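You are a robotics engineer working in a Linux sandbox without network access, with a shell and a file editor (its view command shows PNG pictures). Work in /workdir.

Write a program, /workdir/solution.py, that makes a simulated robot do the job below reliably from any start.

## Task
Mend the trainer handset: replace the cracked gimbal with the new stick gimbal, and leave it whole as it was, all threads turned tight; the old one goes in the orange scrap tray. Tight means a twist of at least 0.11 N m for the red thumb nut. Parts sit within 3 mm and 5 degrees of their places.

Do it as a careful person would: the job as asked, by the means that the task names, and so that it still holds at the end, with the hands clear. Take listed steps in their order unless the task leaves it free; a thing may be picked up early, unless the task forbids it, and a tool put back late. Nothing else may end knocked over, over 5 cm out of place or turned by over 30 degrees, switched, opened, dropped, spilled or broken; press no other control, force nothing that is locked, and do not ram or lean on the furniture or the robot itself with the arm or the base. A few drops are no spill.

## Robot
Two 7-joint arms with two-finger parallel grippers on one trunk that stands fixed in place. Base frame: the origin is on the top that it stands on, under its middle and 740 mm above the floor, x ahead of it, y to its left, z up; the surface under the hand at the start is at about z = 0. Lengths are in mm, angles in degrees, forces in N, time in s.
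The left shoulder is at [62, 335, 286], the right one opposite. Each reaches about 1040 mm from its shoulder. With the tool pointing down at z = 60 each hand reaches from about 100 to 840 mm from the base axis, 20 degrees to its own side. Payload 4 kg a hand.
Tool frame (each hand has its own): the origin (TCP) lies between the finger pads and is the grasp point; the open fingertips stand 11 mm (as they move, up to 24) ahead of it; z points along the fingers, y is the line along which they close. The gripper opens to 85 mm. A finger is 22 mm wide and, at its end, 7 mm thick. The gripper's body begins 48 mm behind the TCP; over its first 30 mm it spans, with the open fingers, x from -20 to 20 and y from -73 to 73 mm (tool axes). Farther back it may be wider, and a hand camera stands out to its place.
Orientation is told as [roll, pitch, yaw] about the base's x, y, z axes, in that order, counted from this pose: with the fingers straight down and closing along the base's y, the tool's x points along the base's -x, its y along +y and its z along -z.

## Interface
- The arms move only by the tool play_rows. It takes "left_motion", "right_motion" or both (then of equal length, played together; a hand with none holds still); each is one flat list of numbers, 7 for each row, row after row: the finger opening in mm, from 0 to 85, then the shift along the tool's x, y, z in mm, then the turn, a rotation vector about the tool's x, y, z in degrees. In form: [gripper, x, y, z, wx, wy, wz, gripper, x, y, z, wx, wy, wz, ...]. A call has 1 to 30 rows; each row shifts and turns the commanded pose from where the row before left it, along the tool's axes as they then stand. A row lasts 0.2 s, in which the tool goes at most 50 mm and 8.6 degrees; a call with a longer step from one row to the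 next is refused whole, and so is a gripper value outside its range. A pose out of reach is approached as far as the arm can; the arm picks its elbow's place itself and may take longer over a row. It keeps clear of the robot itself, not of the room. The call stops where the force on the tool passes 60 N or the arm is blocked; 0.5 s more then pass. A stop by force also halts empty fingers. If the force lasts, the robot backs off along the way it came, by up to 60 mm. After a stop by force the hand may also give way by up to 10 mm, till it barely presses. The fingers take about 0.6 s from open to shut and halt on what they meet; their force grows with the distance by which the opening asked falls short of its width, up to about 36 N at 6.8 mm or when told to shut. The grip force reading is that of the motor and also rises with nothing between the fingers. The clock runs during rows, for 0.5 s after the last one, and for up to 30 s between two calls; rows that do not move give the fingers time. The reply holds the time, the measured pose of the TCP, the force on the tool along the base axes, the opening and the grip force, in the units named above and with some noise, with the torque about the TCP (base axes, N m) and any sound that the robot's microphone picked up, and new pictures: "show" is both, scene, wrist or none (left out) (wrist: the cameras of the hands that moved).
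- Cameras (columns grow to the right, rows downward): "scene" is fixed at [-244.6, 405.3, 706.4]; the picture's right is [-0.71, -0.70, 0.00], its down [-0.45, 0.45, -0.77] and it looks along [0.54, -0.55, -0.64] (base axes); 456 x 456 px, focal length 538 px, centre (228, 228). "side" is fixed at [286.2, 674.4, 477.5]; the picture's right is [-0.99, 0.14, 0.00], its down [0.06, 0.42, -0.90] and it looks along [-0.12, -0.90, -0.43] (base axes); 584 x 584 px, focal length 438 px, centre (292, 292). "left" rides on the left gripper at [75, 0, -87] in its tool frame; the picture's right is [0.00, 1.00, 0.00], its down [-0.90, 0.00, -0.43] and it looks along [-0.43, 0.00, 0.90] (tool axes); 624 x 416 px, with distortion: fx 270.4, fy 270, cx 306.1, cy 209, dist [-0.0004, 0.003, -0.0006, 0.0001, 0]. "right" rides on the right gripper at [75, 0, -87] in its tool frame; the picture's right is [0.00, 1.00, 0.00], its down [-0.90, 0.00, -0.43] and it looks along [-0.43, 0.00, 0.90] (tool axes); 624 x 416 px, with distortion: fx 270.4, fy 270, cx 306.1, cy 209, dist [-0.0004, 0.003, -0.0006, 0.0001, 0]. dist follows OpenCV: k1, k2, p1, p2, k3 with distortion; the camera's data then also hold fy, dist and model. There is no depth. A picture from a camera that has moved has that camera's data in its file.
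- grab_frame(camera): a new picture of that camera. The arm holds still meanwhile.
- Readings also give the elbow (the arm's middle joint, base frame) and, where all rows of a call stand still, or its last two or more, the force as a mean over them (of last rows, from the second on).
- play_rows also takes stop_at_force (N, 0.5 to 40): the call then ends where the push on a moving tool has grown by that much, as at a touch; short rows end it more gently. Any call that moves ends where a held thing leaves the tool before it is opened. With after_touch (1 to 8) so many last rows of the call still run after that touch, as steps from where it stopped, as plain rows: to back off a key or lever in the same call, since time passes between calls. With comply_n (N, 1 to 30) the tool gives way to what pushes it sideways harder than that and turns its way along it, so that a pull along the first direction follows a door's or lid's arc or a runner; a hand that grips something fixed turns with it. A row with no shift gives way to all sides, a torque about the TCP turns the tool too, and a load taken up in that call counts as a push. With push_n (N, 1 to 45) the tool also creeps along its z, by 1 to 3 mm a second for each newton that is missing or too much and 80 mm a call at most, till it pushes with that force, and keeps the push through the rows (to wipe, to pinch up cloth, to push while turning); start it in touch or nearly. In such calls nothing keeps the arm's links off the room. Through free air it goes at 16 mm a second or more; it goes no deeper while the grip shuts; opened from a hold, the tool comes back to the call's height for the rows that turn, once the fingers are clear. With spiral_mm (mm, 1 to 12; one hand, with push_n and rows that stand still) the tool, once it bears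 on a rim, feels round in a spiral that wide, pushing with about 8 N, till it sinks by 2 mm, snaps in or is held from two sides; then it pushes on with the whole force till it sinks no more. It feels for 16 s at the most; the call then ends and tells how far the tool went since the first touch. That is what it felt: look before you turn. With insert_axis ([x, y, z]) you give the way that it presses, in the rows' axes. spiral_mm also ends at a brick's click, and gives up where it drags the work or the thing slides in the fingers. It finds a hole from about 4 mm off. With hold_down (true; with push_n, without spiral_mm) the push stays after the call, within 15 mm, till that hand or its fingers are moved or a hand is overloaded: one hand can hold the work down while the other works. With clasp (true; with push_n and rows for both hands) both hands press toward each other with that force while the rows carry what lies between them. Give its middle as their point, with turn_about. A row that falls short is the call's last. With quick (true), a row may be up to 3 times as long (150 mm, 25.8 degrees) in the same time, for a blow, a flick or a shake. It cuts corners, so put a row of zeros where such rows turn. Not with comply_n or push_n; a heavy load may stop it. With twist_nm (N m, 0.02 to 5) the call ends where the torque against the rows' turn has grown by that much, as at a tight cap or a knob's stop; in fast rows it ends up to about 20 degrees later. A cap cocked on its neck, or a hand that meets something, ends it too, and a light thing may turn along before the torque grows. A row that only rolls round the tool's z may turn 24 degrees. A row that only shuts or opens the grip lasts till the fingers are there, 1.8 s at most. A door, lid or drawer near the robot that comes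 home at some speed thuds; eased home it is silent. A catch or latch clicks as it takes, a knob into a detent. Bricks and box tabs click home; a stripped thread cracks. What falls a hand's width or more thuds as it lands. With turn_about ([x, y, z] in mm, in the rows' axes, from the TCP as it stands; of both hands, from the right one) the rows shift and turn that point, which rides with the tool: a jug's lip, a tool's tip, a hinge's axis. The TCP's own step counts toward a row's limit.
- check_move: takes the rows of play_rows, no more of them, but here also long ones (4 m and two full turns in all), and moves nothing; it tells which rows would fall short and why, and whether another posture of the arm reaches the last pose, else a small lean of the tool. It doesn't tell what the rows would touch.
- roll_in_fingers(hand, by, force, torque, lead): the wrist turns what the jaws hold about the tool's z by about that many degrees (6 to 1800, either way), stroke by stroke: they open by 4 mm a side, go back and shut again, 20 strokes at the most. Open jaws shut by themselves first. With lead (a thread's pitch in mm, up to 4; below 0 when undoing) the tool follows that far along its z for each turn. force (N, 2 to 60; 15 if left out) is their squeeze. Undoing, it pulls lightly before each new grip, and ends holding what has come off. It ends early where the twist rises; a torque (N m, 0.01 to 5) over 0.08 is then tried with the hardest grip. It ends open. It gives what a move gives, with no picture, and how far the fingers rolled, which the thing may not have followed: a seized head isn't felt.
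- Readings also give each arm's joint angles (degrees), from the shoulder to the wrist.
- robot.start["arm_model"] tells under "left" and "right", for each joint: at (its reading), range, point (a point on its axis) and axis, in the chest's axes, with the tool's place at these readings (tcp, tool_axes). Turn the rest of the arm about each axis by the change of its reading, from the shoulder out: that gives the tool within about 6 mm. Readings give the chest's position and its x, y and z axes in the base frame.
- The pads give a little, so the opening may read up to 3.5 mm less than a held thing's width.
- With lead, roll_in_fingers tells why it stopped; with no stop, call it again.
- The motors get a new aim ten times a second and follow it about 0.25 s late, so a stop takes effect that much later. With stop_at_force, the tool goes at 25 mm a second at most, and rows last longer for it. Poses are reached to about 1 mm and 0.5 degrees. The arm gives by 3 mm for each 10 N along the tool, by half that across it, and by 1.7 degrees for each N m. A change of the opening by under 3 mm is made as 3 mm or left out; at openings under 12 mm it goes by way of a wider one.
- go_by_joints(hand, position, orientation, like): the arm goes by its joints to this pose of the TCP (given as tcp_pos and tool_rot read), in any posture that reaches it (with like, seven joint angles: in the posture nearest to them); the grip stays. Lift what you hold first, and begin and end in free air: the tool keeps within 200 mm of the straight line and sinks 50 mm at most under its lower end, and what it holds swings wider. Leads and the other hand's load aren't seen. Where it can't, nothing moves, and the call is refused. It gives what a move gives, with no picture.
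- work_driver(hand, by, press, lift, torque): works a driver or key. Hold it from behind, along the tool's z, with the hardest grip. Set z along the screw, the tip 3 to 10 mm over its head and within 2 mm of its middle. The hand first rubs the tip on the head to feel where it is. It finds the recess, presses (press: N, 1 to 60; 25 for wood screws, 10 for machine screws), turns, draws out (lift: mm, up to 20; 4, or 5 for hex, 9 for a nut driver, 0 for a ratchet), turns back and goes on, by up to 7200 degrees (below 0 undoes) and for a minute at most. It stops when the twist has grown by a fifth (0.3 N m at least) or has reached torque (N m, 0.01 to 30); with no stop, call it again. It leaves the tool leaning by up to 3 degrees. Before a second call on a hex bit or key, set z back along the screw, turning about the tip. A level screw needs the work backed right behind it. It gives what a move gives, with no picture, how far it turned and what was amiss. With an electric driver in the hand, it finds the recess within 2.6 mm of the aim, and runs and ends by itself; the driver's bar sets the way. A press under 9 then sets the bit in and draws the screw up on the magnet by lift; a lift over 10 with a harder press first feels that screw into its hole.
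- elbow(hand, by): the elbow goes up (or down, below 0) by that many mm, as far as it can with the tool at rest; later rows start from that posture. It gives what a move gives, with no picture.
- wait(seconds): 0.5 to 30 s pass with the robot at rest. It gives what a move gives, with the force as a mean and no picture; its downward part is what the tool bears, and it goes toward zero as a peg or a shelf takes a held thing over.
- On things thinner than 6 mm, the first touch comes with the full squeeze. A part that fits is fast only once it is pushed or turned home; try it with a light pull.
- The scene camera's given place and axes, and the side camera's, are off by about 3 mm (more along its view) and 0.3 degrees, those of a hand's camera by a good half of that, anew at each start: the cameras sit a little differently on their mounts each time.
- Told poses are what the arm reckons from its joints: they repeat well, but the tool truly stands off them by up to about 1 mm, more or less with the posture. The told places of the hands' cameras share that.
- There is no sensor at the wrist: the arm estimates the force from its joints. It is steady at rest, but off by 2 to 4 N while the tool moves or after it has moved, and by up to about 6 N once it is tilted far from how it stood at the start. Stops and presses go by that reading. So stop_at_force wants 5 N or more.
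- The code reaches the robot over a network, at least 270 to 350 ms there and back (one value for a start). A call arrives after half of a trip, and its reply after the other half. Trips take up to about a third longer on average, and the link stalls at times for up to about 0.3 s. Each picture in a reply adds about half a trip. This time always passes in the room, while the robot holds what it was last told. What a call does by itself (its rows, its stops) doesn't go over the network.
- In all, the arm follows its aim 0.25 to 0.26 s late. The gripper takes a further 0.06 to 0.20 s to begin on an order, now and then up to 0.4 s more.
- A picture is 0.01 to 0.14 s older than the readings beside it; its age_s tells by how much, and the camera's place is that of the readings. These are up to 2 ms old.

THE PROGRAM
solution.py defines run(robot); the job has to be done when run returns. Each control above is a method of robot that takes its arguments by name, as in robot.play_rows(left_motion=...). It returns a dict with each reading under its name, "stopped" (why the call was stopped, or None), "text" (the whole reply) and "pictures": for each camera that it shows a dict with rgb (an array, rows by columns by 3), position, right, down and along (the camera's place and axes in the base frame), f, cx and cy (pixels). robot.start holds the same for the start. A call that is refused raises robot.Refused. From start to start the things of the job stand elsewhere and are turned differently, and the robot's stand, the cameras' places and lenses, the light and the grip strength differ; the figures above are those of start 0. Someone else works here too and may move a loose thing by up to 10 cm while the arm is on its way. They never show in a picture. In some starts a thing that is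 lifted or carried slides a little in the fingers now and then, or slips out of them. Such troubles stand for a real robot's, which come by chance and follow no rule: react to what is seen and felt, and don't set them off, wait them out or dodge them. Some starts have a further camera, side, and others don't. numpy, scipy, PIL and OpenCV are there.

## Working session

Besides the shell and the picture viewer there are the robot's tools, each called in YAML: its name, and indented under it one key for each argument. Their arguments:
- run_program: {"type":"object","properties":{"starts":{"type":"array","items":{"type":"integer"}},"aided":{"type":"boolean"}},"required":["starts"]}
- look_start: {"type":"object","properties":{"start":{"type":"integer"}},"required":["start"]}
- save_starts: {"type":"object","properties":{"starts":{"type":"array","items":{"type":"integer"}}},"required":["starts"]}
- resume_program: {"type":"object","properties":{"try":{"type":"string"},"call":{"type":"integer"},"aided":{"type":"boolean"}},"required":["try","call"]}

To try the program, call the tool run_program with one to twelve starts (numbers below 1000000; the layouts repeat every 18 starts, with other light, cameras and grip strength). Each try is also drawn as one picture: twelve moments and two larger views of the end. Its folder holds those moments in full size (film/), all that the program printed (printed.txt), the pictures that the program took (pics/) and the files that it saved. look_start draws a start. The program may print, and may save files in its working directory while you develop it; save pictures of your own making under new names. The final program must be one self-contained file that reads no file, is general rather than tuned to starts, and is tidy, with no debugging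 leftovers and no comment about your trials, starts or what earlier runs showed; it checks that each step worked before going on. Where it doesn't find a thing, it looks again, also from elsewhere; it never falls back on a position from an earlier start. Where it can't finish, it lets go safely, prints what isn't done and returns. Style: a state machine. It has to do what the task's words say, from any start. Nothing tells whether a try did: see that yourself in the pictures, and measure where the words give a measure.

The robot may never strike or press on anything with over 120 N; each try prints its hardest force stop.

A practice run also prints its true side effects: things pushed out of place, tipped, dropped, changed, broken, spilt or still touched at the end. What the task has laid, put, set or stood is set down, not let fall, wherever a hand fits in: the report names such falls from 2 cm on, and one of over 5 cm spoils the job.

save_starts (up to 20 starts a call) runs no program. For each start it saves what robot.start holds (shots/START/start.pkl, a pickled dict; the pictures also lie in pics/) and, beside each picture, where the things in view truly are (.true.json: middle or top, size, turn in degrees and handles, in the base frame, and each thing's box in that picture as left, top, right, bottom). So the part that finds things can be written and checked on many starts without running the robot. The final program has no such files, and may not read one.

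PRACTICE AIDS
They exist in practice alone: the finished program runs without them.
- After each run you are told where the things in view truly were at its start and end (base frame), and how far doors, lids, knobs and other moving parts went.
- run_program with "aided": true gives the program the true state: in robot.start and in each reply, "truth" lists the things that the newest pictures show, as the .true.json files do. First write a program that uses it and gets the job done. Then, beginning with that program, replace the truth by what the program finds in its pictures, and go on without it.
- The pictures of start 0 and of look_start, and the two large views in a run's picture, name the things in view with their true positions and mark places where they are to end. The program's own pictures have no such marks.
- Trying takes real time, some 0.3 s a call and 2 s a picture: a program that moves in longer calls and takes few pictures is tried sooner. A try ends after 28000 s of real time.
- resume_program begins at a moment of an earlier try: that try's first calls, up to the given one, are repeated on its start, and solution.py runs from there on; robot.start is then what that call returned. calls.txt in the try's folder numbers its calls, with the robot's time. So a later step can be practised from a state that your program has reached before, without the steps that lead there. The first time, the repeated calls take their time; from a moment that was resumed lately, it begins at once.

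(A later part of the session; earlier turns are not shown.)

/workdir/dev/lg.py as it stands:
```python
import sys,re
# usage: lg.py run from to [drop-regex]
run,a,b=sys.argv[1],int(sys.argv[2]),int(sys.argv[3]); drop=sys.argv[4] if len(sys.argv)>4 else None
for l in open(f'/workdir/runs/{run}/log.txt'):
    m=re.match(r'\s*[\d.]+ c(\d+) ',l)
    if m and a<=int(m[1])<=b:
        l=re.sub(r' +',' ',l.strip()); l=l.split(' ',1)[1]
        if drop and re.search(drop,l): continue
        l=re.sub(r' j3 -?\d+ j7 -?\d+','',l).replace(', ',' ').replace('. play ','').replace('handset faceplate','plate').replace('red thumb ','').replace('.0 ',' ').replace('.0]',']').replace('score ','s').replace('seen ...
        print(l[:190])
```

run_program:
  starts: [8,13,2,3,6,12,15,16]
  aided: true

```text
start 8: the program ran to its end; ended at 5289 s after 1601 calls; force stops 0; side effects: none; picture: runs/024_start8/film.png
truly, at the start (base frame, mm): blue handset body middle [290.0, 80.0, 27.0], turned -120.0 degrees; stick gimbal middle [302.0, 127.0, 40.0], turned -120.0 degrees; stick gimbal middle [247.0, 243.0, 26.0], turned 105.0 degrees; handset faceplate middle [278.0, 87.0, 48.0], turned -120.0 degrees; red thumb nut middle [234.0, 112.0, 48.0], turned -120.0 degrees; red thumb nut middle [322.0, 61.0, 48.0], turned -120.0 degrees; cracked gimbal middle [255.0, 46.0, 40.0], turned -120.0 degrees; orange scrap tray top [250.0, -173.0, 4.0], turned 118.0 degrees; leaflet middle [578.0, 70.0, 133.0], turned -91.0 degrees; orange scrap tray middle [250.0, -173.0, 15.0], turned -62.0 degrees
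truly, at the end (base frame, mm): blue handset body middle [289.0, 79.0, 27.0], turned -120.0 degrees; stick gimbal middle [302.0, 126.0, 40.0], turned -120.0 degrees; stick gimbal middle [247.0, 243.0, 26.0], turned 105.0 degrees; handset faceplate middle [278.0, 86.0, 48.0], turned -120.0 degrees; red thumb nut middle [400.0, -140.0, 7.0], turned -5.0 degrees; red thumb nut middle [337.0, 26.0, 11.0], turned 71.0 degrees; cracked gimbal middle [254.0, 46.0, 40.0], turned -120.0 degrees; orange scrap tray top [250.0, -173.0, 4.0], turned 118.0 degrees
UNDO_NUTS: d
UNDO_NUTS: d
UNDO_NUTS: the thumb nut is nowhere to be seen
UNDO_NUTS: the thumb nut is nowhere to be seen
UNDO_NUTS: the thumb nut is nowhere to be seen
UNDO_NUTS: the thumb nut is nowhere to be seen
UNDO_NUTS: the thumb nut is nowhere to be seen
UNDO_NUTS: the thumb nut is nowhere to be seen
UNDO_NUTS: the thumb nut is nowhere to be seen
UNDO_NUTS: the thumb nut is nowhere to be seen
UNDO_NUTS: the thumb nut is nowhere to be seen
UNDO_NUTS: the thumb nut is nowhere to be seen
Not done: take the thumb nuts off; take the faceplate off; put the cracked gimbal in the scrap tray; fit the new gimbal; put the faceplate back; put the thumb nuts back and tighten them; leave the handset where it was; check the work
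sim 5288 real 5858 calls 1601

start 13: the program ran to its end; ended at 3364 s after 1366 calls; force stops 0; side effects: none; picture: runs/024_start13/film.png
truly, at the start (base frame, mm): blue handset body middle [315.0, 60.0, 27.0], turned -73.0 degrees; stick gimbal middle [288.0, 101.0, 40.0], turned -73.0 degrees; stick gimbal middle [382.0, 284.0, 26.0], turned -69.0 degrees; handset faceplate middle [302.0, 56.0, 48.0], turned -73.0 degrees; red thumb nut middle [253.0, 41.0, 48.0], turned -73.0 degrees; red thumb nut middle [351.0, 71.0, 48.0], turned -73.0 degrees; cracked gimbal middle [316.0, 11.0, 40.0], turned -73.0 degrees; orange scrap tray top [186.0, -176.0, 4.0], turned 108.0 degrees; leaflet middle [606.0, 62.0, 133.0], turned -94.0 degrees; orange scrap tray middle [186.0, -176.0, 15.0], turned -72.0 degrees
truly, at the end (base frame, mm): blue handset body middle [314.0, 61.0, 27.0], turned -72.0 degrees; stick gimbal middle [287.0, 102.0, 40.0], turned -72.0 degrees; stick gimbal middle [316.0, 12.0, 40.0], turned -72.0 degrees; handset faceplate middle [301.0, 57.0, 48.0], turned -73.0 degrees; red thumb nut middle [253.0, 42.0, 48.0], turned 122.0 degrees; red thumb nut middle [350.0, 72.0, 48.0], turned 65.0 degrees; cracked gimbal middle [188.0, -176.0, 30.0], turned -73.0 degrees; orange scrap tray top [186.0, -176.0, 4.0], turned 108.0 degrees
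UNDO_NUTS: d
UNDO_NUTS: d
UNDO_NUTS: the thumb nut can't be stood up
UNDO_NUTS: the left hand did not get through: stopped in row 14 (left hand): the held thing left the tool; the commanded pose is now the measured one
SCRAP_OLD: d
SCRAP_OLD: the cracked gimbal has slid in the fingers
SCRAP_OLD: the right hand did not get through: stopped in row 5 (right hand): the held thing left the tool; the commanded pose is now the measured one
FIT_NEW: d
FIT_NEW: d
FIT_PLATE: the left hand did not get through: stopped in row 3 (left hand): the held thing left the tool; the commanded pose is now the measured one
FIT_PLATE: the left hand did not get through: it fell short
DO_UP_NUTS: d
DO_UP_NUTS: d
DO_UP_NUTS: d
DO_UP_NUTS: d
The handset is mended.
sim 3364 real 4377 calls 1366

start 2: the program ran to its end; ended at 8186 s after 1825 calls; force stops 0; side effects: none; picture: runs/024_start2/film.png
truly, at the start (base frame, mm): blue handset body middle [266.0, 287.0, 27.0], turned 136.0 degrees; stick gimbal middle [309.0, 264.0, 40.0], turned 136.0 degrees; stick gimbal middle [25.0, 217.0, 26.0], turned -86.0 degrees; handset faceplate middle [275.0, 296.0, 48.0], turned 136.0 degrees; red thumb nut middle [310.0, 333.0, 48.0], turned 136.0 degrees; red thumb nut middle [240.0, 260.0, 48.0], turned 136.0 degrees; cracked gimbal middle [241.0, 329.0, 40.0], turned 136.0 degrees; orange scrap tray top [43.0, 521.0, 4.0], turned -73.0 degrees
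truly, at the end (base frame, mm): blue handset body middle [248.0, 277.0, 27.0], turned 136.0 degrees; stick gimbal middle [291.0, 254.0, 40.0], turned 136.0 degrees; stick gimbal middle [25.0, 217.0, 26.0], turned -86.0 degrees; handset faceplate middle [258.0, 287.0, 48.0], turned 136.0 degrees; red thumb nut middle [293.0, 324.0, 48.0], turned 136.0 degrees; red thumb nut middle [222.0, 250.0, 48.0], turned 136.0 degrees; cracked gimbal middle [224.0, 320.0, 40.0], turned 136.0 degrees; orange scrap tray top [43.0, 521.0, 4.0], turned -73.0 degrees; orange scrap tray middle [43.0, 521.0, 15.0], turned 107.0 degrees
MAKE_ROOM: the right hand did not get through: stopped in row 1 (right hand): the held thing left the tool; the commanded pose is now the measured one
MAKE_ROOM: the handset is nowhere to be seen
MAKE_ROOM: the handset is nowhere to be seen
MAKE_ROOM: the handset is nowhere to be seen
MAKE_ROOM: the handset is nowhere to be seen
MAKE_ROOM: the handset is nowhere to be seen
MAKE_ROOM: the handset is nowhere to be seen
MAKE_ROOM: the handset is nowhere to be seen
MAKE_ROOM: the handset is nowhere to be seen
MAKE_ROOM: the handset is nowhere to be seen
MAKE_ROOM: the handset is nowhere to be seen
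MAKE_ROOM: the handset is nowhere to be seen
Not done: bring the handset within easy reach; find the cracked gimbal; take the thumb nuts off; take the faceplate off; put the cracked gimbal in the scrap tray; fit the new gimbal; put the faceplate back; put the thumb nuts back and tighten them; leave the handset where it was; check the work
sim 8186 real 8947 calls 1825

start 3: the program ran to its end; ended at 1308 s after 608 calls; force stops 0; side effects: none; picture: runs/024_start3/film.png
truly, at the start (base frame, mm): blue handset body middle [204.0, 162.0, 27.0], turned -110.0 degrees; stick gimbal middle [207.0, 211.0, 40.0], turned -110.0 degrees; stick gimbal middle [148.0, 345.0, 26.0], turned 12.0 degrees; handset faceplate middle [191.0, 167.0, 48.0], turned -110.0 degrees; red thumb nut middle [143.0, 184.0, 48.0], turned -110.0 degrees; red thumb nut middle [239.0, 149.0, 48.0], turned -110.0 degrees; cracked gimbal middle [175.0, 122.0, 40.0], turned -110.0 degrees; orange scrap tray top [187.0, -194.0, 4.0], turned 111.0 degrees; leaflet middle [531.0, 208.0, 133.0], turned -97.0 degrees; orange scrap tray middle [187.0, -194.0, 15.0], turned -69.0 degrees
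truly, at the end (base frame, mm): blue handset body middle [202.0, 164.0, 27.0], turned -110.0 degrees; stick gimbal middle [205.0, 212.0, 40.0], turned -110.0 degrees; stick gimbal middle [143.0, 229.0, 40.0], turned -13.0 degrees; handset faceplate middle [580.0, -170.0, 10.0], turned -168.0 degrees; red thumb nut middle [265.0, -35.0, 7.0], turned 175.0 degrees; red thumb nut middle [370.0, -81.0, 7.0], turned 34.0 degrees; cracked gimbal middle [187.0, -193.0, 30.0], turned 155.0 degrees; orange scrap tray top [187.0, -194.0, 4.0], turned 111.0 degrees; leaflet middle [570.0, 211.0, 133.0], turned -87.0 degrees; orange scrap tray middle [187.0, -194.0, 15.0], turned -69.0 degrees
UNDO_NUTS: d
UNDO_NUTS: d
SCRAP_OLD: d
FIT_NEW: d
FIT_NEW: the right hand did not get through: it fell short
FIT_NEW: the right hand did not get through: it fell short
FIT_NEW: the right hand did not get through: it fell short
FIT_NEW: the right hand did not get through: it fell short
FIT_NEW: the right hand did not get through: it fell short
FIT_NEW: the right hand did not get through: it fell short
FIT_NEW: the right hand did not get through: it fell short
FIT_NEW: the right hand did not get through: it fell short
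FIT_NEW: the right hand did not get through: it fell short
FIT_NEW: the right hand did not get through: it fell short
FIT_NEW: the right hand did not get through: it fell short
While letting go: the right hand did not get through: it fell short
Not done: fit the new gimbal; put the faceplate back; put the thumb nuts back and tighten them; leave the handset where it was; check the work
sim 1308 real 1778 calls 608

start 6: the program ran to its end; ended at 1221 s after 573 calls; force stops 0; side effects: trainer gimbal r is still touched; picture: runs/024_start6/film.png
truly, at the start (base frame, mm): blue handset body middle [225.0, -450.0, 27.0], turned 14.0 degrees; stick gimbal middle [183.0, -474.0, 40.0], turned 14.0 degrees; stick gimbal middle [235.0, -71.0, 26.0], turned -62.0 degrees; handset faceplate middle [228.0, -463.0, 48.0], turned 14.0 degrees; red thumb nut middle [241.0, -512.0, 48.0], turned 14.0 degrees; red thumb nut middle [216.0, -413.0, 48.0], turned 14.0 degrees; cracked gimbal middle [274.0, -451.0, 40.0], turned 14.0 degrees; orange scrap tray top [481.0, -368.0, 4.0], turned 107.0 degrees; leaflet middle [479.0, -73.0, 133.0], turned -50.0 degrees; orange scrap tray middle [481.0, -368.0, 15.0], turned -73.0 degrees
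truly, at the end (base frame, mm): blue handset body middle [308.0, -472.0, 27.0], turned 15.0 degrees; stick gimbal middle [265.0, -497.0, 40.0], turned 15.0 degrees; stick gimbal middle [235.0, -71.0, 40.0], turned -62.0 degrees; handset faceplate middle [656.0, -530.0, 10.0], turned 29.0 degrees; red thumb nut middle [446.0, -621.0, 7.0], turned -105.0 degrees; red thumb nut middle [386.0, -710.0, 7.0], turned -99.0 degrees; cracked gimbal middle [480.0, -367.0, 30.0], turned 17.0 degrees; orange scrap tray top [481.0, -367.0, 4.0], turned 107.0 degrees; leaflet middle [479.0, -73.0, 133.0], turned -50.0 degrees; orange scrap tray middle [481.0, -367.0, 15.0], turned -73.0 degrees
UNDO_NUTS: d
UNDO_NUTS: d
SCRAP_OLD: d
 ~^^^^^^^^^^^^^^^
  File "solution.py", line 1464, in bring_over
    self.carry(seat.pose @ place)
    ~~~~~~~~~~^^^^^^^^^^^^^^^^^^^
  File "solution.py", line 2108, in _chaos
    if len(before) > 20: arm.play(before[:-10]); before = before[-10:]
                         ~~~~~~~~^^^^^^^^^^^^^^
  File "solution.py", line 873, in play
    stopped = self.note(self.robot.play_rows(**{self.hand + "_motion": motion}, **options))["stopped"]
                        ~~~~~~~~~~~~~~~~~~~~^^^^^^^^^^^^^^^^^^^^^^^^^^^^^^^^^^^^^^^^^^^^^^
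  File "solution.py", line 2070, in call
    r = getattr(s._r, name)(**k); _S['n'] += 1; _S['t'] = r.get('t', _S['t'])
           ~~~~~~~~~~~~^^
Refused: row 2 steps farther than a row can; nothing moved

sim 1220 real 1680 calls 572

start 12: the program ran to its end; ended at 3155 s after 1276 calls; force stops 0; side effects: none; picture: runs/024_start12/film.png
truly, at the start (base frame, mm): blue handset body middle [289.0, 145.0, 27.0], turned -102.0 degrees; stick gimbal middle [286.0, 194.0, 40.0], turned -102.0 degrees; stick gimbal middle [166.0, 389.0, 26.0], turned 142.0 degrees; handset faceplate middle [276.0, 148.0, 48.0], turned -102.0 degrees; red thumb nut middle [226.0, 159.0, 48.0], turned -102.0 degrees; red thumb nut middle [326.0, 137.0, 48.0], turned -102.0 degrees; cracked gimbal middle [266.0, 102.0, 40.0], turned -102.0 degrees; orange scrap tray top [151.0, -130.0, 4.0], turned 97.0 degrees; leaflet middle [549.0, -20.0, 133.0], turned -103.0 degrees; orange scrap tray middle [151.0, -130.0, 15.0], turned -83.0 degrees
truly, at the end (base frame, mm): blue handset body middle [290.0, 147.0, 27.0], turned -102.0 degrees; stick gimbal middle [287.0, 196.0, 40.0], turned -103.0 degrees; stick gimbal middle [267.0, 104.0, 40.0], turned -12.0 degrees; handset faceplate middle [277.0, 150.0, 48.0], turned -102.0 degrees; red thumb nut middle [227.0, 161.0, 48.0], turned 130.0 degrees; red thumb nut middle [326.0, 139.0, 48.0], turned 32.0 degrees; cracked gimbal middle [151.0, -129.0, 30.0], turned -128.0 degrees; orange scrap tray top [151.0, -130.0, 4.0], turned 97.0 degrees
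UNDO_NUTS: d
UNDO_NUTS: d
SCRAP_OLD: d
FIT_NEW: d
FIT_NEW: d
FIT_PLATE: d
FIT_PLATE: the left hand did not get through: stopped in row 7 (left hand): the held thing left the tool; the commanded pose is now the measured one
DO_UP_NUTS: d
DO_UP_NUTS: d
DO_UP_NUTS: d
DO_UP_NUTS: the thumb nut is no longer in the fingers
DO_UP_NUTS: d
The handset is mended.
sim 3154 real 4128 calls 1276

start 15: the program ran to its end; ended at 5857 s after 1591 calls; force stops 0; side effects: none; picture: runs/024_start15/film.png
truly, at the start (base frame, mm): blue handset body middle [211.0, -28.0, 27.0], turned -68.0 degrees; stick gimbal middle [180.0, 11.0, 40.0], turned -68.0 degrees; stick gimbal middle [439.0, 9.0, 26.0], turned -71.0 degrees; handset faceplate middle [198.0, -33.0, 48.0], turned -68.0 degrees; red thumb nut middle [151.0, -52.0, 48.0], turned -68.0 degrees; red thumb nut middle [245.0, -14.0, 48.0], turned -68.0 degrees; cracked gimbal middle [216.0, -76.0, 40.0], turned -68.0 degrees; orange scrap tray top [409.0, -120.0, 4.0], turned 106.0 degrees; leaflet middle [594.0, 58.0, 133.0], turned -90.0 degrees; orange scrap tray middle [409.0, -120.0, 15.0], turned -74.0 degrees
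truly, at the end (base frame, mm): blue handset body middle [209.0, -26.0, 27.0], turned -67.0 degrees; stick gimbal middle [178.0, 12.0, 40.0], turned -67.0 degrees; stick gimbal middle [172.0, -36.0, 42.0], turned 113.0 degrees; handset faceplate middle [340.0, 190.0, 10.0], turned -24.0 degrees; red thumb nut middle [297.0, -245.0, 7.0], turned 59.0 degrees; red thumb nut middle [505.0, -305.0, 7.0], turned -141.0 degrees; cracked gimbal middle [413.0, -120.0, 30.0], turned -74.0 degrees; orange scrap tray top [412.0, -121.0, 4.0], turned 106.0 degrees
UNDO_NUTS: d
UNDO_NUTS: d
SCRAP_OLD: d
FIT_NEW: d
FIT_NEW: d
FIT_NEW: the new gimbal is nowhere to be seen
FIT_NEW: the new gimbal is nowhere to be seen
FIT_NEW: the new gimbal is nowhere to be seen
FIT_NEW: the new gimbal is nowhere to be seen
FIT_NEW: the new gimbal is nowhere to be seen
FIT_NEW: the new gimbal is nowhere to be seen
FIT_NEW: the new gimbal is nowhere to be seen
FIT_NEW: the new gimbal is nowhere to be seen
FIT_NEW: the new gimbal is nowhere to be seen
FIT_NEW: the new gimbal is nowhere to be seen
Not done: fit the new gimbal; put the faceplate back; put the thumb nuts back and tighten them; leave the handset where it was; check the work
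sim 5856 real 7128 calls 1591

start 16: the program ran to its end; ended at 3584 s after 1417 calls; force stops 0; side effects: none; picture: runs/024_start16/film.png
truly, at the start (base frame, mm): blue handset body middle [232.0, 16.0, 27.0], turned 23.0 degrees; stick gimbal middle [194.0, -15.0, 40.0], turned 23.0 degrees; stick gimbal middle [85.0, 154.0, 26.0], turned 54.0 degrees; handset faceplate middle [237.0, 4.0, 48.0], turned 23.0 degrees; red thumb nut middle [257.0, -43.0, 48.0], turned 23.0 degrees; red thumb nut middle [217.0, 51.0, 48.0], turned 23.0 degrees; cracked gimbal middle [280.0, 23.0, 40.0], turned 23.0 degrees; orange scrap tray top [255.0, 336.0, 4.0], turned -141.0 degrees; orange scrap tray middle [255.0, 336.0, 15.0], turned 39.0 degrees
truly, at the end (base frame, mm): blue handset body middle [233.0, 17.0, 27.0], turned 24.0 degrees; stick gimbal middle [196.0, -15.0, 40.0], turned 24.0 degrees; stick gimbal middle [281.0, 23.0, 40.0], turned -156.0 degrees; handset faceplate middle [238.0, 4.0, 48.0], turned 24.0 degrees; red thumb nut middle [259.0, -42.0, 48.0], turned 154.0 degrees; red thumb nut middle [218.0, 51.0, 48.0], turned -135.0 degrees; cracked gimbal middle [254.0, 331.0, 30.0], turned -6.0 degrees; orange scrap tray top [253.0, 331.0, 4.0], turned -140.0 degrees
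UNDO_NUTS: d
UNDO_NUTS: d
SCRAP_OLD: d
FIT_NEW: d
FIT_NEW: d
FIT_PLATE: d
DO_UP_NUTS: d
DO_UP_NUTS: d
DO_UP_NUTS: d
DO_UP_NUTS: d
The handset is mended.
sim 3584 real 4595 calls 1417
```

```bash
cd /workdir; python dev/lg.py 024_start2 8 45 'travel|look (left|right)$|go_b|TRUE (nut|stick|cra|ora)' | cut -c1-200 | head -50; echo; python dev/lg.py 024_start3 530 575 'travel|look (left|right)$|TRUE (nut|cra|ora)' | uniq | cut -c1-170 | head -60
```

```text
c9 spot handset (.,.,.,.)
c9 spot -> True
c9 spot scrap tray (.,.,.,.)
c9 spot -> True
c9 spot new gimbal (.,.,.,.)
c9 spot -> True
c9 ===== MAKE_ROOM real 39
c9 easier_place
c9 easier_place -> <259.2 286.2 0 y135.9>
c9 move_handset <259.2 286.2 0 y135.9>
c9 plan -> (38.30,right,<0 0 68.7 y90.0>,<259.2 286.2 0 y135.9>)
c9 pick_up handset (38.30,right,<0 0 68.7 y90.0>,<259.2 286.2 0 y135.9>)
c9 approach right handset <0 0 68.7 y90.0>
c12 r 1 [273.2 300.5 150] [0 0.2 -134.1] F [-0.2 0.1 0] M -0.02 w 31.6
c13 fit CLOSED <272.6 298.6 0 y136.0> d [-0.7 1.7 0. ] [0. 0. 0.1] s1.00 v0.92
c14 r 12 [12] [272.1 298.3 90.1] [0.1 0.2 -134.1] F [0.1 -0.1 0.4] M -0.03 w 31.6
c15 fit CLOSED <272.9 298.4 0 y136.0> d [-0.3 -0. 0. ] [0. 0. 0.] s1.00 v0.76
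c16 r 1 [12] [273.1 298.1 90.6] [0 0.2 -134.1] F [-0.2 -0.5 0.5] M -0.04 w 31.6
c17 r 5 [12] [273 298.1 68.1] [0.1 0.2 -134.1] F [-1.3 0.6 -1.3] M 0.05 w 31.6
c18 r 1 [274.2 297.5 68.5] [0.2 0.2 -134.2] F [0.8 -0.7 -1.5] M -0.03 w 12.0
c19 TRUE blue handset body [265 288 27] y136 t0
c19 TRUE plate [274 297 48] y136 t0
c19 TRUE nut [310 334 48] y136 t0
c19 TRUE nut [239 261 48] y136 t0
c19 fit CLOSED <271.8 299.1 -0.1 y135.8> d [3.1 0.8 0.1] [ 0.6 -0.4 -0. ] s0.95 v0.80
c19 set_down <259.2 286.2 0 y135.9>
c19 carry <259.2 286.2 0 y135.9>
c20 r 3 [273 298.8 83.2] [0 0.2 -134.1] F [-0.4 -0.5 -6.7] M -0.08 w 12.0
c21 r 1 [259.2 286.2 83.4] [0 0.1 -134] F [-0.4 -0.1 -0.2] M -0.03 w 0 STOP stopped in row 1 (right hand): the held thing left the tool; the commanded pose is now the measured one
c22 r 1 [270.2 295.7 82.7] [0 0 -134] F [-0.7 -0.4 -0.6] M 0 w 0 STOP stopped in row 1 (right hand): the held thing left the tool; the commanded pose is now the measured one
c22 !! the right hand did not get through: stopped in row 1 (right hand): the held thing left the tool; the commanded pose is now the measured one
c22 !! the right hand did not get through: stopped in row 1 (right hand): the held thing left the tool; the commanded pose is now the measured one
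c22 !! the right hand did not get through: stopped in row 1 (right hand): the held thing left the tool; the commanded pose is now the measured one
c22 recover
c23 r 1 [270.2 295.7 82.7] [0 0 -134] F [-0.7 -0.5 -0.6] M 0 w 0.0
c24 r 1 [270.2 295.7 82.7] [0 0 -134] F [-0.6 -0.5 -0.8] M 0 w 12.0
c25 r 3 [270.2 295.3 150.2] [0 0.1 -134] F [-0.4 1 -0.6] M -0.04 w 12.0
c25 retrieve handset
c25 find_fallen handset
c27 r 1 [270.5 296 224.7] [-0.1 -0.1 111.4] F [-0.1 -0.2 -1.9] M 0.02 w 85.2
c28 TRUE blue handset body [248 277 27] y136 t0
c28 TRUE plate [258 287 48] y136 t0
c28 TRUE nut [293 324 48] y136 t0
c28 TRUE nut [222 250 48] y136 t0
c34 search CLOSED_BODY within 110 <257.7 286.2 -2.9 y136.2 t0.9> 0.55 <257 286.2 -2.1 y-44.3 t2.8> 0.42 <321.7 215.4 -2.1 y123.5 t6.4> 0.22
c39 r 1 [257.9 286.1 150.3] [0.1 0.1 -157.1] F [-0.3 -0.7 -0.2] M -0.04 w 85.2
c43 search CLOSED_BODY within 25 <258.7 286.4 -2 y136.4 t0.6> 0.56 <260.6 287.6 -1.3 y-43.2 t3.1> 0.51 <237.7 263.7 5.7 y-39.7 t3.7> 0.16
c44 r 1 [257.5 286.3 149.3] [0.1 0 32.1] F [-0.3 0 -1.6] M -0.01 w 85.2

c530 l 1 [12] [169.5 350.3 55.2] [0.1 -29.9 -167.9] F [-1 -1.4 2.4] M -0.06 w 61.9
c531 l 5 [12] [157.8 347.2 35.9] [0.1 -29.9 -167.9] F [-0.7 -2.4 1.5] M -0.15 w 61.9
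c532 l 1 [157.6 347.1 36] [0.1 -29.9 -167.9] F [-0.9 -2.6 2] M -0.17 w 48.1
c533 fit GIMBAL <147.4 345.2 -0.3 y12.2 t1.6> d [ 0.3 0.3 -0.1] [ 0.2 -1.5 0. ] s0.96 v0.78
c533 set_down <220 340 0 y4.6>
c533 carry <220 340 0 y4.6>
c534 l 3 [157.8 347.2 50.4] [0.1 -29.9 -167.9] F [0.4 -1.8 -0.1] M -0.11 w 48.1
c535 l 4 [231 340.6 49.9] [-0.1 -30 -175.1] F [-0.4 -0.8 1.2] M -0.05 w 48.1
c535 lower <220 340 0 y4.6>
c536 l 13 [6] [231 341 36] [0 -29.9 -175] F [0.2 -2.9 2.7] M -0.29 w 48.1 STOP stopped in row 13 (left hand): the force on the tool changed by as much as was asked; the c
c536 lower -> -0.22
c536 release <220 340 0 y4.6>
c537 l 1 [230.9 340.7 35.9] [0 -29.9 -175.3] F [0.1 -1.5 1.2] M -0.14 w 61.6
c538 l 4 [230.6 341 58.1] [0 -29.9 -175.3] F [0 -1.8 2.5] M -0.3 w 61.6
c539 l 4 [230.9 340.8 150.4] [0 -29.7 -175.3] F [-0.5 -1.4 2.4] M -0.22 w 61.6
c540 TRUE stick gimbal [221 339 26] y5 t0
c540 fit GIMBAL <220.7 339.9 0 y4.6> d [ 0.7 -0.2 0. ] [0. 0. 0.] s0.94 v1.00
c540 plan -> (56.72,right,<0 0 33.6 y-90.0>,<172.9 124.8 14 y-19.9>)
c540 pick_up new gimbal (56.72,right,<0 0 33.6 y-90.0>,<172.9 124.8 14 y-19.9>)
c540 approach right new gimbal <0 0 33.6 y-90.0>
c541 . go_b l 0 [414.8 453.7 660.7] [-0.1 33.1 -160.8] F [-1.5 -2.7 2.3] M 0.06 w 61.6
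c542 . go_b r 0 [220.6 339.8 149.8] [0.1 0.1 -85.3] F [0.9 -0.8 1.3] M -0.1 w 84.8
c543 r 1 [220.7 339.8 149.8] [0.1 0.2 -85.4] F [1 -0.8 1] M -0.11 w 61.9
c544 fit GIMBAL <220.1 340.4 0 y4.5> d [-0.5 0.5 0. ] [ 0. 0. -0.2] s1.00 v1.00
c545 r 19 [12] [220.2 340 55] [0.1 0.1 -85.4] F [0.5 0.5 1.4] M -0.03 w 61.9
c546 fit GIMBAL <220.2 340.3 0 y4.4> d [ 0.1 -0.1 0. ] [ 0. 0. -0.1] s0.94 v1.00
c547 r 1 [12] [220.1 339.8 55.6] [0.1 0.2 -85.4] F [0.6 0.7 1.4] M -0.02 w 61.9
c548 r 5 [12] [220.2 340.3 33.2] [0.1 0.1 -85.4] F [-0.6 -0.4 1.4] M 0.07 w 61.9
c549 r 1 [220.2 340.4 33.8] [0.1 0.1 -85.4] F [-0.5 -0.7 1.6] M 0.05 w 48.1
c550 TRUE stick gimbal [220 339 26] y5 t0
c550 fit GIMBAL <220 340 -0.4 y4.6> d [-0.3 -0.4 -0.6] [ 0. 0.1 -0. ] s0.92 v0.79
c550 fetch -> (56.72,right,<0 0 33.6 y-90.0>,<172.9 124.8 14 y-19.9>)
c550 insert handset <47 0 14 y90.0> 8.00
c550 bring_over handset <47 0 14 y90.0> 12.00
c551 r 3 [220 340.3 48.1] [0.1 0.2 -85.4] F [-1.5 0.3 -1.1] M -0.16 w 48.1
c551 DROP new gimbal at <-44.1 -12 80 y100.1>
c552 r 11 [189 196.3 113.9] [-0.1 0.3 -101.8] F [0 1.4 2.5] M -0.12 w 0.0
c552 !! d
c552 recover
c553 r 1 [189 196.4 113.7] [-0.1 0.3 -101.8] F [-0.2 1.3 2.5] M -0.11 w 0.0
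c554 r 1 [189 196.4 113.7] [-0.1 0.3 -101.8] F [-0.2 1.3 2.5] M -0.11 w 12.0
c555 r 2 [189.2 197 149.8] [-0.1 0.1 -101.8] F [0.1 0 0.5] M -0.12 w 12.0
c555 retrieve new gimbal
c555 find_fallen new gimbal
c556 . go_b r 0 [188.7 196.9 225.1] [-0.1 -0.1 116.3] F [-0.3 0.1 1] M -0.11 w 12.0
c557 r 1 [188.8 196.9 225.2] [-0.1 -0.1 116.3] F [-0.2 0.1 0.9] M -0.11 w 84.8
c558 TRUE stick gimbal [143 229 40] y-13 t85
c559 . go_b r 0 [188.9 196.6 174.9] [0.3 -0.1 -152.9] F [-0.7 0.2 2.2] M 0.03 w 84.8
c561 . go_b r 0 [189 197 224.7] [0 0 -54.8] F [-0.4 -1 0.9] M 0.04 w 84.8
c563 . go_b r 0 [189.1 196.9 175.5] [0 0 36.1] F [-0.6 0.2 1.6] M -0.05 w 84.8
c564 search DIAL within 110 <170.4 125.6 17.5 y53.9 t27.5> 0.24 <212.2 102.6 6 y-111.2 t10.8> 0.21
c564 search TUMBLED_GIMBAL within 110 <196.4 100.1 50.2 y82.6 t146.3> 0.29 <199.8 110.9 25.8 y80.4 t115.2> 0.28 <199.4 102.6 41.8 y64.8 t167.9> 0.26
c564 search TUMBLED_GIMBAL within 110 <167.7 224.6 37.4 y-102.3 t85.6> 0.77 <168.3 228.8 36.3 y-160.9 t84.7> 0.53 <209.4 99.7 38.4 y55.7 t174.5> 0.50
c565 . go_b r 0 [156.1 227.4 175] [-0.1 0 110.3] F [0.3 -1.3 0.7] M 0.03 w 84.8
c567 . go_b r 0 [156.6 227.1 125] [0.2 0 162.3] F [-0.7 -1.3 2.1] M 0.06 w 84.8
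c569 r 1 [156 227.4 150.5] [0 0 162.2] F [-0.5 0.3 0.6] M -0.07 w 84.8
c570 . go_b r 0 [156 227.4 175] [0.1 0 -142] F [-0.4 -0.6 0.9] M 0.03 w 84.8
c572 . go_b r 0 [155.9 227.4 125.2] [0 -0.1 -89.9] F [-0.5 0.2 1.8] M 0.08 w 84.8
c573 search DIAL within 25 <174.6 235 33.8 y170.6 t36.2> 0.23 <163.8 212.6 32.8 y167.8 t27.8> 0.21
c573 search TUMBLED_GIMBAL within 25 <167.5 224.1 37.5 y166.8 t85.6> 0.75 <166.2 219.3 38.4 y-148.3 t86.7> 0.50 <144.3 230 37.8 y164.9 t93.1> 0.42
```

```bash
cd /workdir && python dev/lg.py 024_start3 573 590 'travel|look (left|right)$|TRUE (nut|cra|ora)' | uniq | cut -c1-170 | head -42; python dev/drops.py 024_start8 | head -12;  python dev/drops.py 024_start15 | tail -14;  python dev/drops.py 024_start13
```

```text
c573 search DIAL within 25 <174.6 235 33.8 y170.6 t36.2> 0.23 <163.8 212.6 32.8 y167.8 t27.8> 0.21
c573 search TUMBLED_GIMBAL within 25 <167.5 224.1 37.5 y166.8 t85.6> 0.75 <166.2 219.3 38.4 y-148.3 t86.7> 0.50 <144.3 230 37.8 y164.9 t93.1> 0.42
c573 search TUMBLED_GIMBAL within 25 <183.1 243.9 44.8 y-54.6 t156.7> 0.29 <177.7 236.8 29 y150.7 t80.5> 0.27 <178.6 244.4 45.4 y-143.1 t170.2> 0.27
c573 find_fallen -> (.,.,.,.)
c573 may_stay new gimbal
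c573 may_stay -> False
c573 rescue new gimbal
c573 rescue -> (85.24,right,<-33.3 0 12 y90 t90.0>,<370 190 24 y146.9 t90.0>)
c573 pick_up new gimbal (85.24,right,<-33.3 0 12 y90 t90.0>,<370 190 24 y146.9 t90.0>)
c573 approach right new gimbal <-33.3 0 12 y90 t90.0>
c574 r 1 [156.6 227.2 130] [0 -0.1 -89.9] F [-0.5 -1.2 -0.2] M -0.17 w 84.8
c575 r 1 [155.9 227.8 124.8] [0 -0.1 -89.9] F [-0.2 -0.5 0.9] M -0.1 w 84.8
c575 !! the right hand did not get through: it fell short
c575 recover
c576 r 1 [155.8 227.8 125.2] [0 0 -89.9] F [-0.2 -0.5 0.9] M -0.1 w 84.8
c577 r 1 [155.7 227.8 125.1] [0 0 -89.9] F [-0.2 -0.4 0.9] M -0.1 w 84.8
c578 r 1 [156.5 227.2 125.2] [0 0 -89.5] F [-0.5 0.2 1.2] M -0.08 w 84.8
c578 !! the right hand did not get through: it fell short
c578 recover
c579 r 1 [156.4 227.3 125.3] [0 0 -89.4] F [-0.5 0.2 1.2] M -0.08 w 84.8
c580 r 1 [156.1 226.3 130.3] [0 0 -89.4] F [-0.6 -0.2 0.6] M -0.15 w 84.8
c581 r 1 [155.9 227.4 125.1] [0 -0.1 -89.9] F [-0.5 -1.2 1.6] M 0.1 w 84.8
c581 !! the right hand did not get through: it fell short
c581 recover
c582 r 1 [155.9 227.5 125.1] [0 0 -89.9] F [-0.5 -1.1 1.7] M 0.1 w 84.8
c583 r 1 [156.1 227.5 129.3] [0 0 -90] F [0.6 0.2 0.7] M -0.03 w 84.8
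c584 r 1 [156 227.6 124.5] [0 -0.1 -89.9] F [0.2 -0.4 1] M 0.03 w 84.8
c584 !! the right hand did not get through: it fell short
c584 recover
c585 r 1 [156 227.6 124.9] [0 0 -89.9] F [0.2 -0.5 0.9] M 0.03 w 84.8
c586 r 1 [156 227.5 129] [0 0 -90] F [0.6 -0.9 -0.8] M 0.06 w 84.8
c587 r 1 [156.1 227.8 124.7] [0 0 -89.4] F [-0.2 -0.9 1.7] M 0.03 w 84.8
c587 !! the right hand did not get through: it fell short
c587 recover
c588 r 1 [156.1 227.8 125.1] [0 0 -89.4] F [-0.2 -0.7 1.8] M 0.03 w 84.8
c589 r 1 [156.1 227.5 129.3] [0 0 -89.4] F [-0.2 -1.6 0.9] M 0.01 w 84.8
c590 r 1 [156.1 227.6 124.7] [0 0 -90] F [-0.4 -0.8 1.8] M 0.08 w 84.8
c590 !! the right hand did not get through: it fell short
c590 recover
== 024_start8
 c151 DROP thumb nut at <79 -43 80 y-10>
    c183 true [203 48 48] y36 t0 | est 203 48 40 y0 t1 s1.0 | stay F
       rescue -> (64 right <0 0 27 y-90> <400 -140 0 y-40>)
    c215 true [400 -140 7] y-5 t0 | est 400 -140 0 y0 s1.0 | stay T
 c355 DROP thumb nut at <8 70 72 y-0>
    c475 !! the thumb nut is nowhere to be seen
    c589 !! the thumb nut is nowhere to be seen
    c696 !! the thumb nut is nowhere to be seen
    c832 !! the thumb nut is nowhere to be seen
    c979 !! the thumb nut is nowhere to be seen
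    c1094 !! the thumb nut is nowhere to be seen
    c598 true [382 -303 26] y-126 t0 | est 382 -302 -0 y0 s0.99 | stay T
 c632 DROP new gimbal at <47 9 68 y89>
    c654 true [219 -73 45] y-67 t13 | est 225 -70 18 y-154 t13 s0.97 | stay F
       rescue -> (83 left <0 0 62 y-90> <280 -170 0 y-153>)
    c686 true [280 -170 26] y-66 t0 | est 280 -170 23 y-107 t177 s1.0 | stay T
 c697 DROP new gimbal at <65 3 68 y90>
    c796 !! the new gimbal is nowhere to be seen
    c880 !! the new gimbal is nowhere to be seen
    c964 !! the new gimbal is nowhere to be seen
    c1057 !! the new gimbal is nowhere to be seen
    c1141 !! the new gimbal is nowhere to be seen
    c1225 !! the new gimbal is nowhere to be seen
    c1319 !! the new gimbal is nowhere to be seen
    c1413 !! the new gimbal is nowhere to be seen
== 024_start13
 c152 DROP thumb nut at <11 -89 72 y-6>
    c184 true [153 2 7] y78 t0 | est 152 1 -0 y59 t2 s1.0 | stay T
 c322 DROP thumb nut at <-27 86 72 y6>
    c344 true [371 105 33] y85 t8 | est 371 104 25 y86 t8 s0.86 | stay F
    c344 !! the thumb nut can't be stood up
    c373 true [371 105 33] y85 t8 | est 371 104 25 y105 t6 s0.95 | stay F
       rescue -> (145 left <0 0 32 y90 t20> <490 340 0 y143>)
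    c384 !! the left hand did not get through: stopped in row 14 (left hand): the held thing left t
    c423 true [450 238 7] y106 t0 | est 449 237 0 y60 t0 s0.99 | stay T
 c453 DROP cracked gimbal at <47 -0 38 y-0>
    c475 true [315 12 40] y-72 t0 | est 315 11 13 y-0 s0.98 | stay F
       rescue -> (90 right <0 0 62 y-120> <280 235 0 y15>)
    c508 true [280 235 26] y-57 t0 | est 280 234 23 y-131 t179 s1.0 | stay T
    c525 !! the cracked gimbal has slid in the fingers
    c548 !! the right hand did not get through: stopped in row 5 (right hand): the held thing left 
    c569 true [366 -315 26] y-121 t0 | est 365 -315 23 y8 t178 s1.0 | stay T
 c603 DROP new gimbal at <3 27 80 y17>
    c625 true [320 52 40] y14 t90 | est 312 76 39 y-75 t91 s0.74 | stay F
       rescue -> (60 left <-33 0 12 y-90 t90> <355 280 24 y-40 t90>)
    c657 true [376 263 24] y50 t90 | est 355 280 23 y-40 t90 s0.93 | stay F
       rescue -> (149 left <-14 0 24 y180 t50> <370 325 4 y-76 t10>)
    c689 true [371 320 26] y13 t0 | est 370 320 23 y70 t179 s1.0 | stay T
 c700 DROP new gimbal at <47 0 68 y0>
    c722 true [314 11 44] y-72 t11 | est 318 12 18 y-154 t11 s0.96 | stay F
       rescue -> (90 left <0 0 62 y-90> <355 280 0 y-113>)
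    c754 true [356 280 26] y-32 t0 | est 355 279 23 y23 t178 s1.0 | stay T
    c787 !! the left hand did not get through: stopped in row 3 (left hand): the held thing left th
    c791 !! the left hand did not get through: it fell short
    c807 true [369 -144 10] y-81 t0 | est 368 -143 -38 y-80 s0.99 | stay T
 c838 DROP thumb nut at <0 -59 72 y108>
    c860 true [169 -13 10] y134 t90 | est 174 -7 9 y-160 t89 s0.93 | stay F
       rescue -> (148 left <-18 -10 12 y-150 t80> <385 -170 4 y-105 t40>)
    c888 true [386 -176 9] y175 t44 | est 384 -170 3 y-86 t45 s0.99 | stay F
       rescue -> (118 right <-8 0 28 y180 t10> <385 -170 0 y-40>)
    c922 true [386 -171 7] y-155 t0 | est 385 -170 -0 y-0 t1 s1.0 | stay T
 c935 DROP thumb nut at <88 -27 80 y74>
 c1081 DROP thumb nut at <-32 67 72 y87>
    c1103 true [368 76 48] y27 t0 | est 367 76 40 y90 s0.95 | stay F
       rescue -> (50 left <0 0 27 y0> <340 235 0 y110>)
    c1135 true [340 235 7] y42 t0 | est 340 235 -0 y-0 t1 s1.0 | stay T
 c1146 DROP thumb nut at <-61 52 72 y100>
    c1168 true [352 113 48] y70 t0 | est 351 112 40 y0 t0 s0.99 | stay F
       rescue -> (37 left <0 0 27 y90> <340 235 0 y18>)
    c1200 true [340 235 7] y86 t0 | est 339 235 -0 y0 t0 s1.0 | stay T
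```

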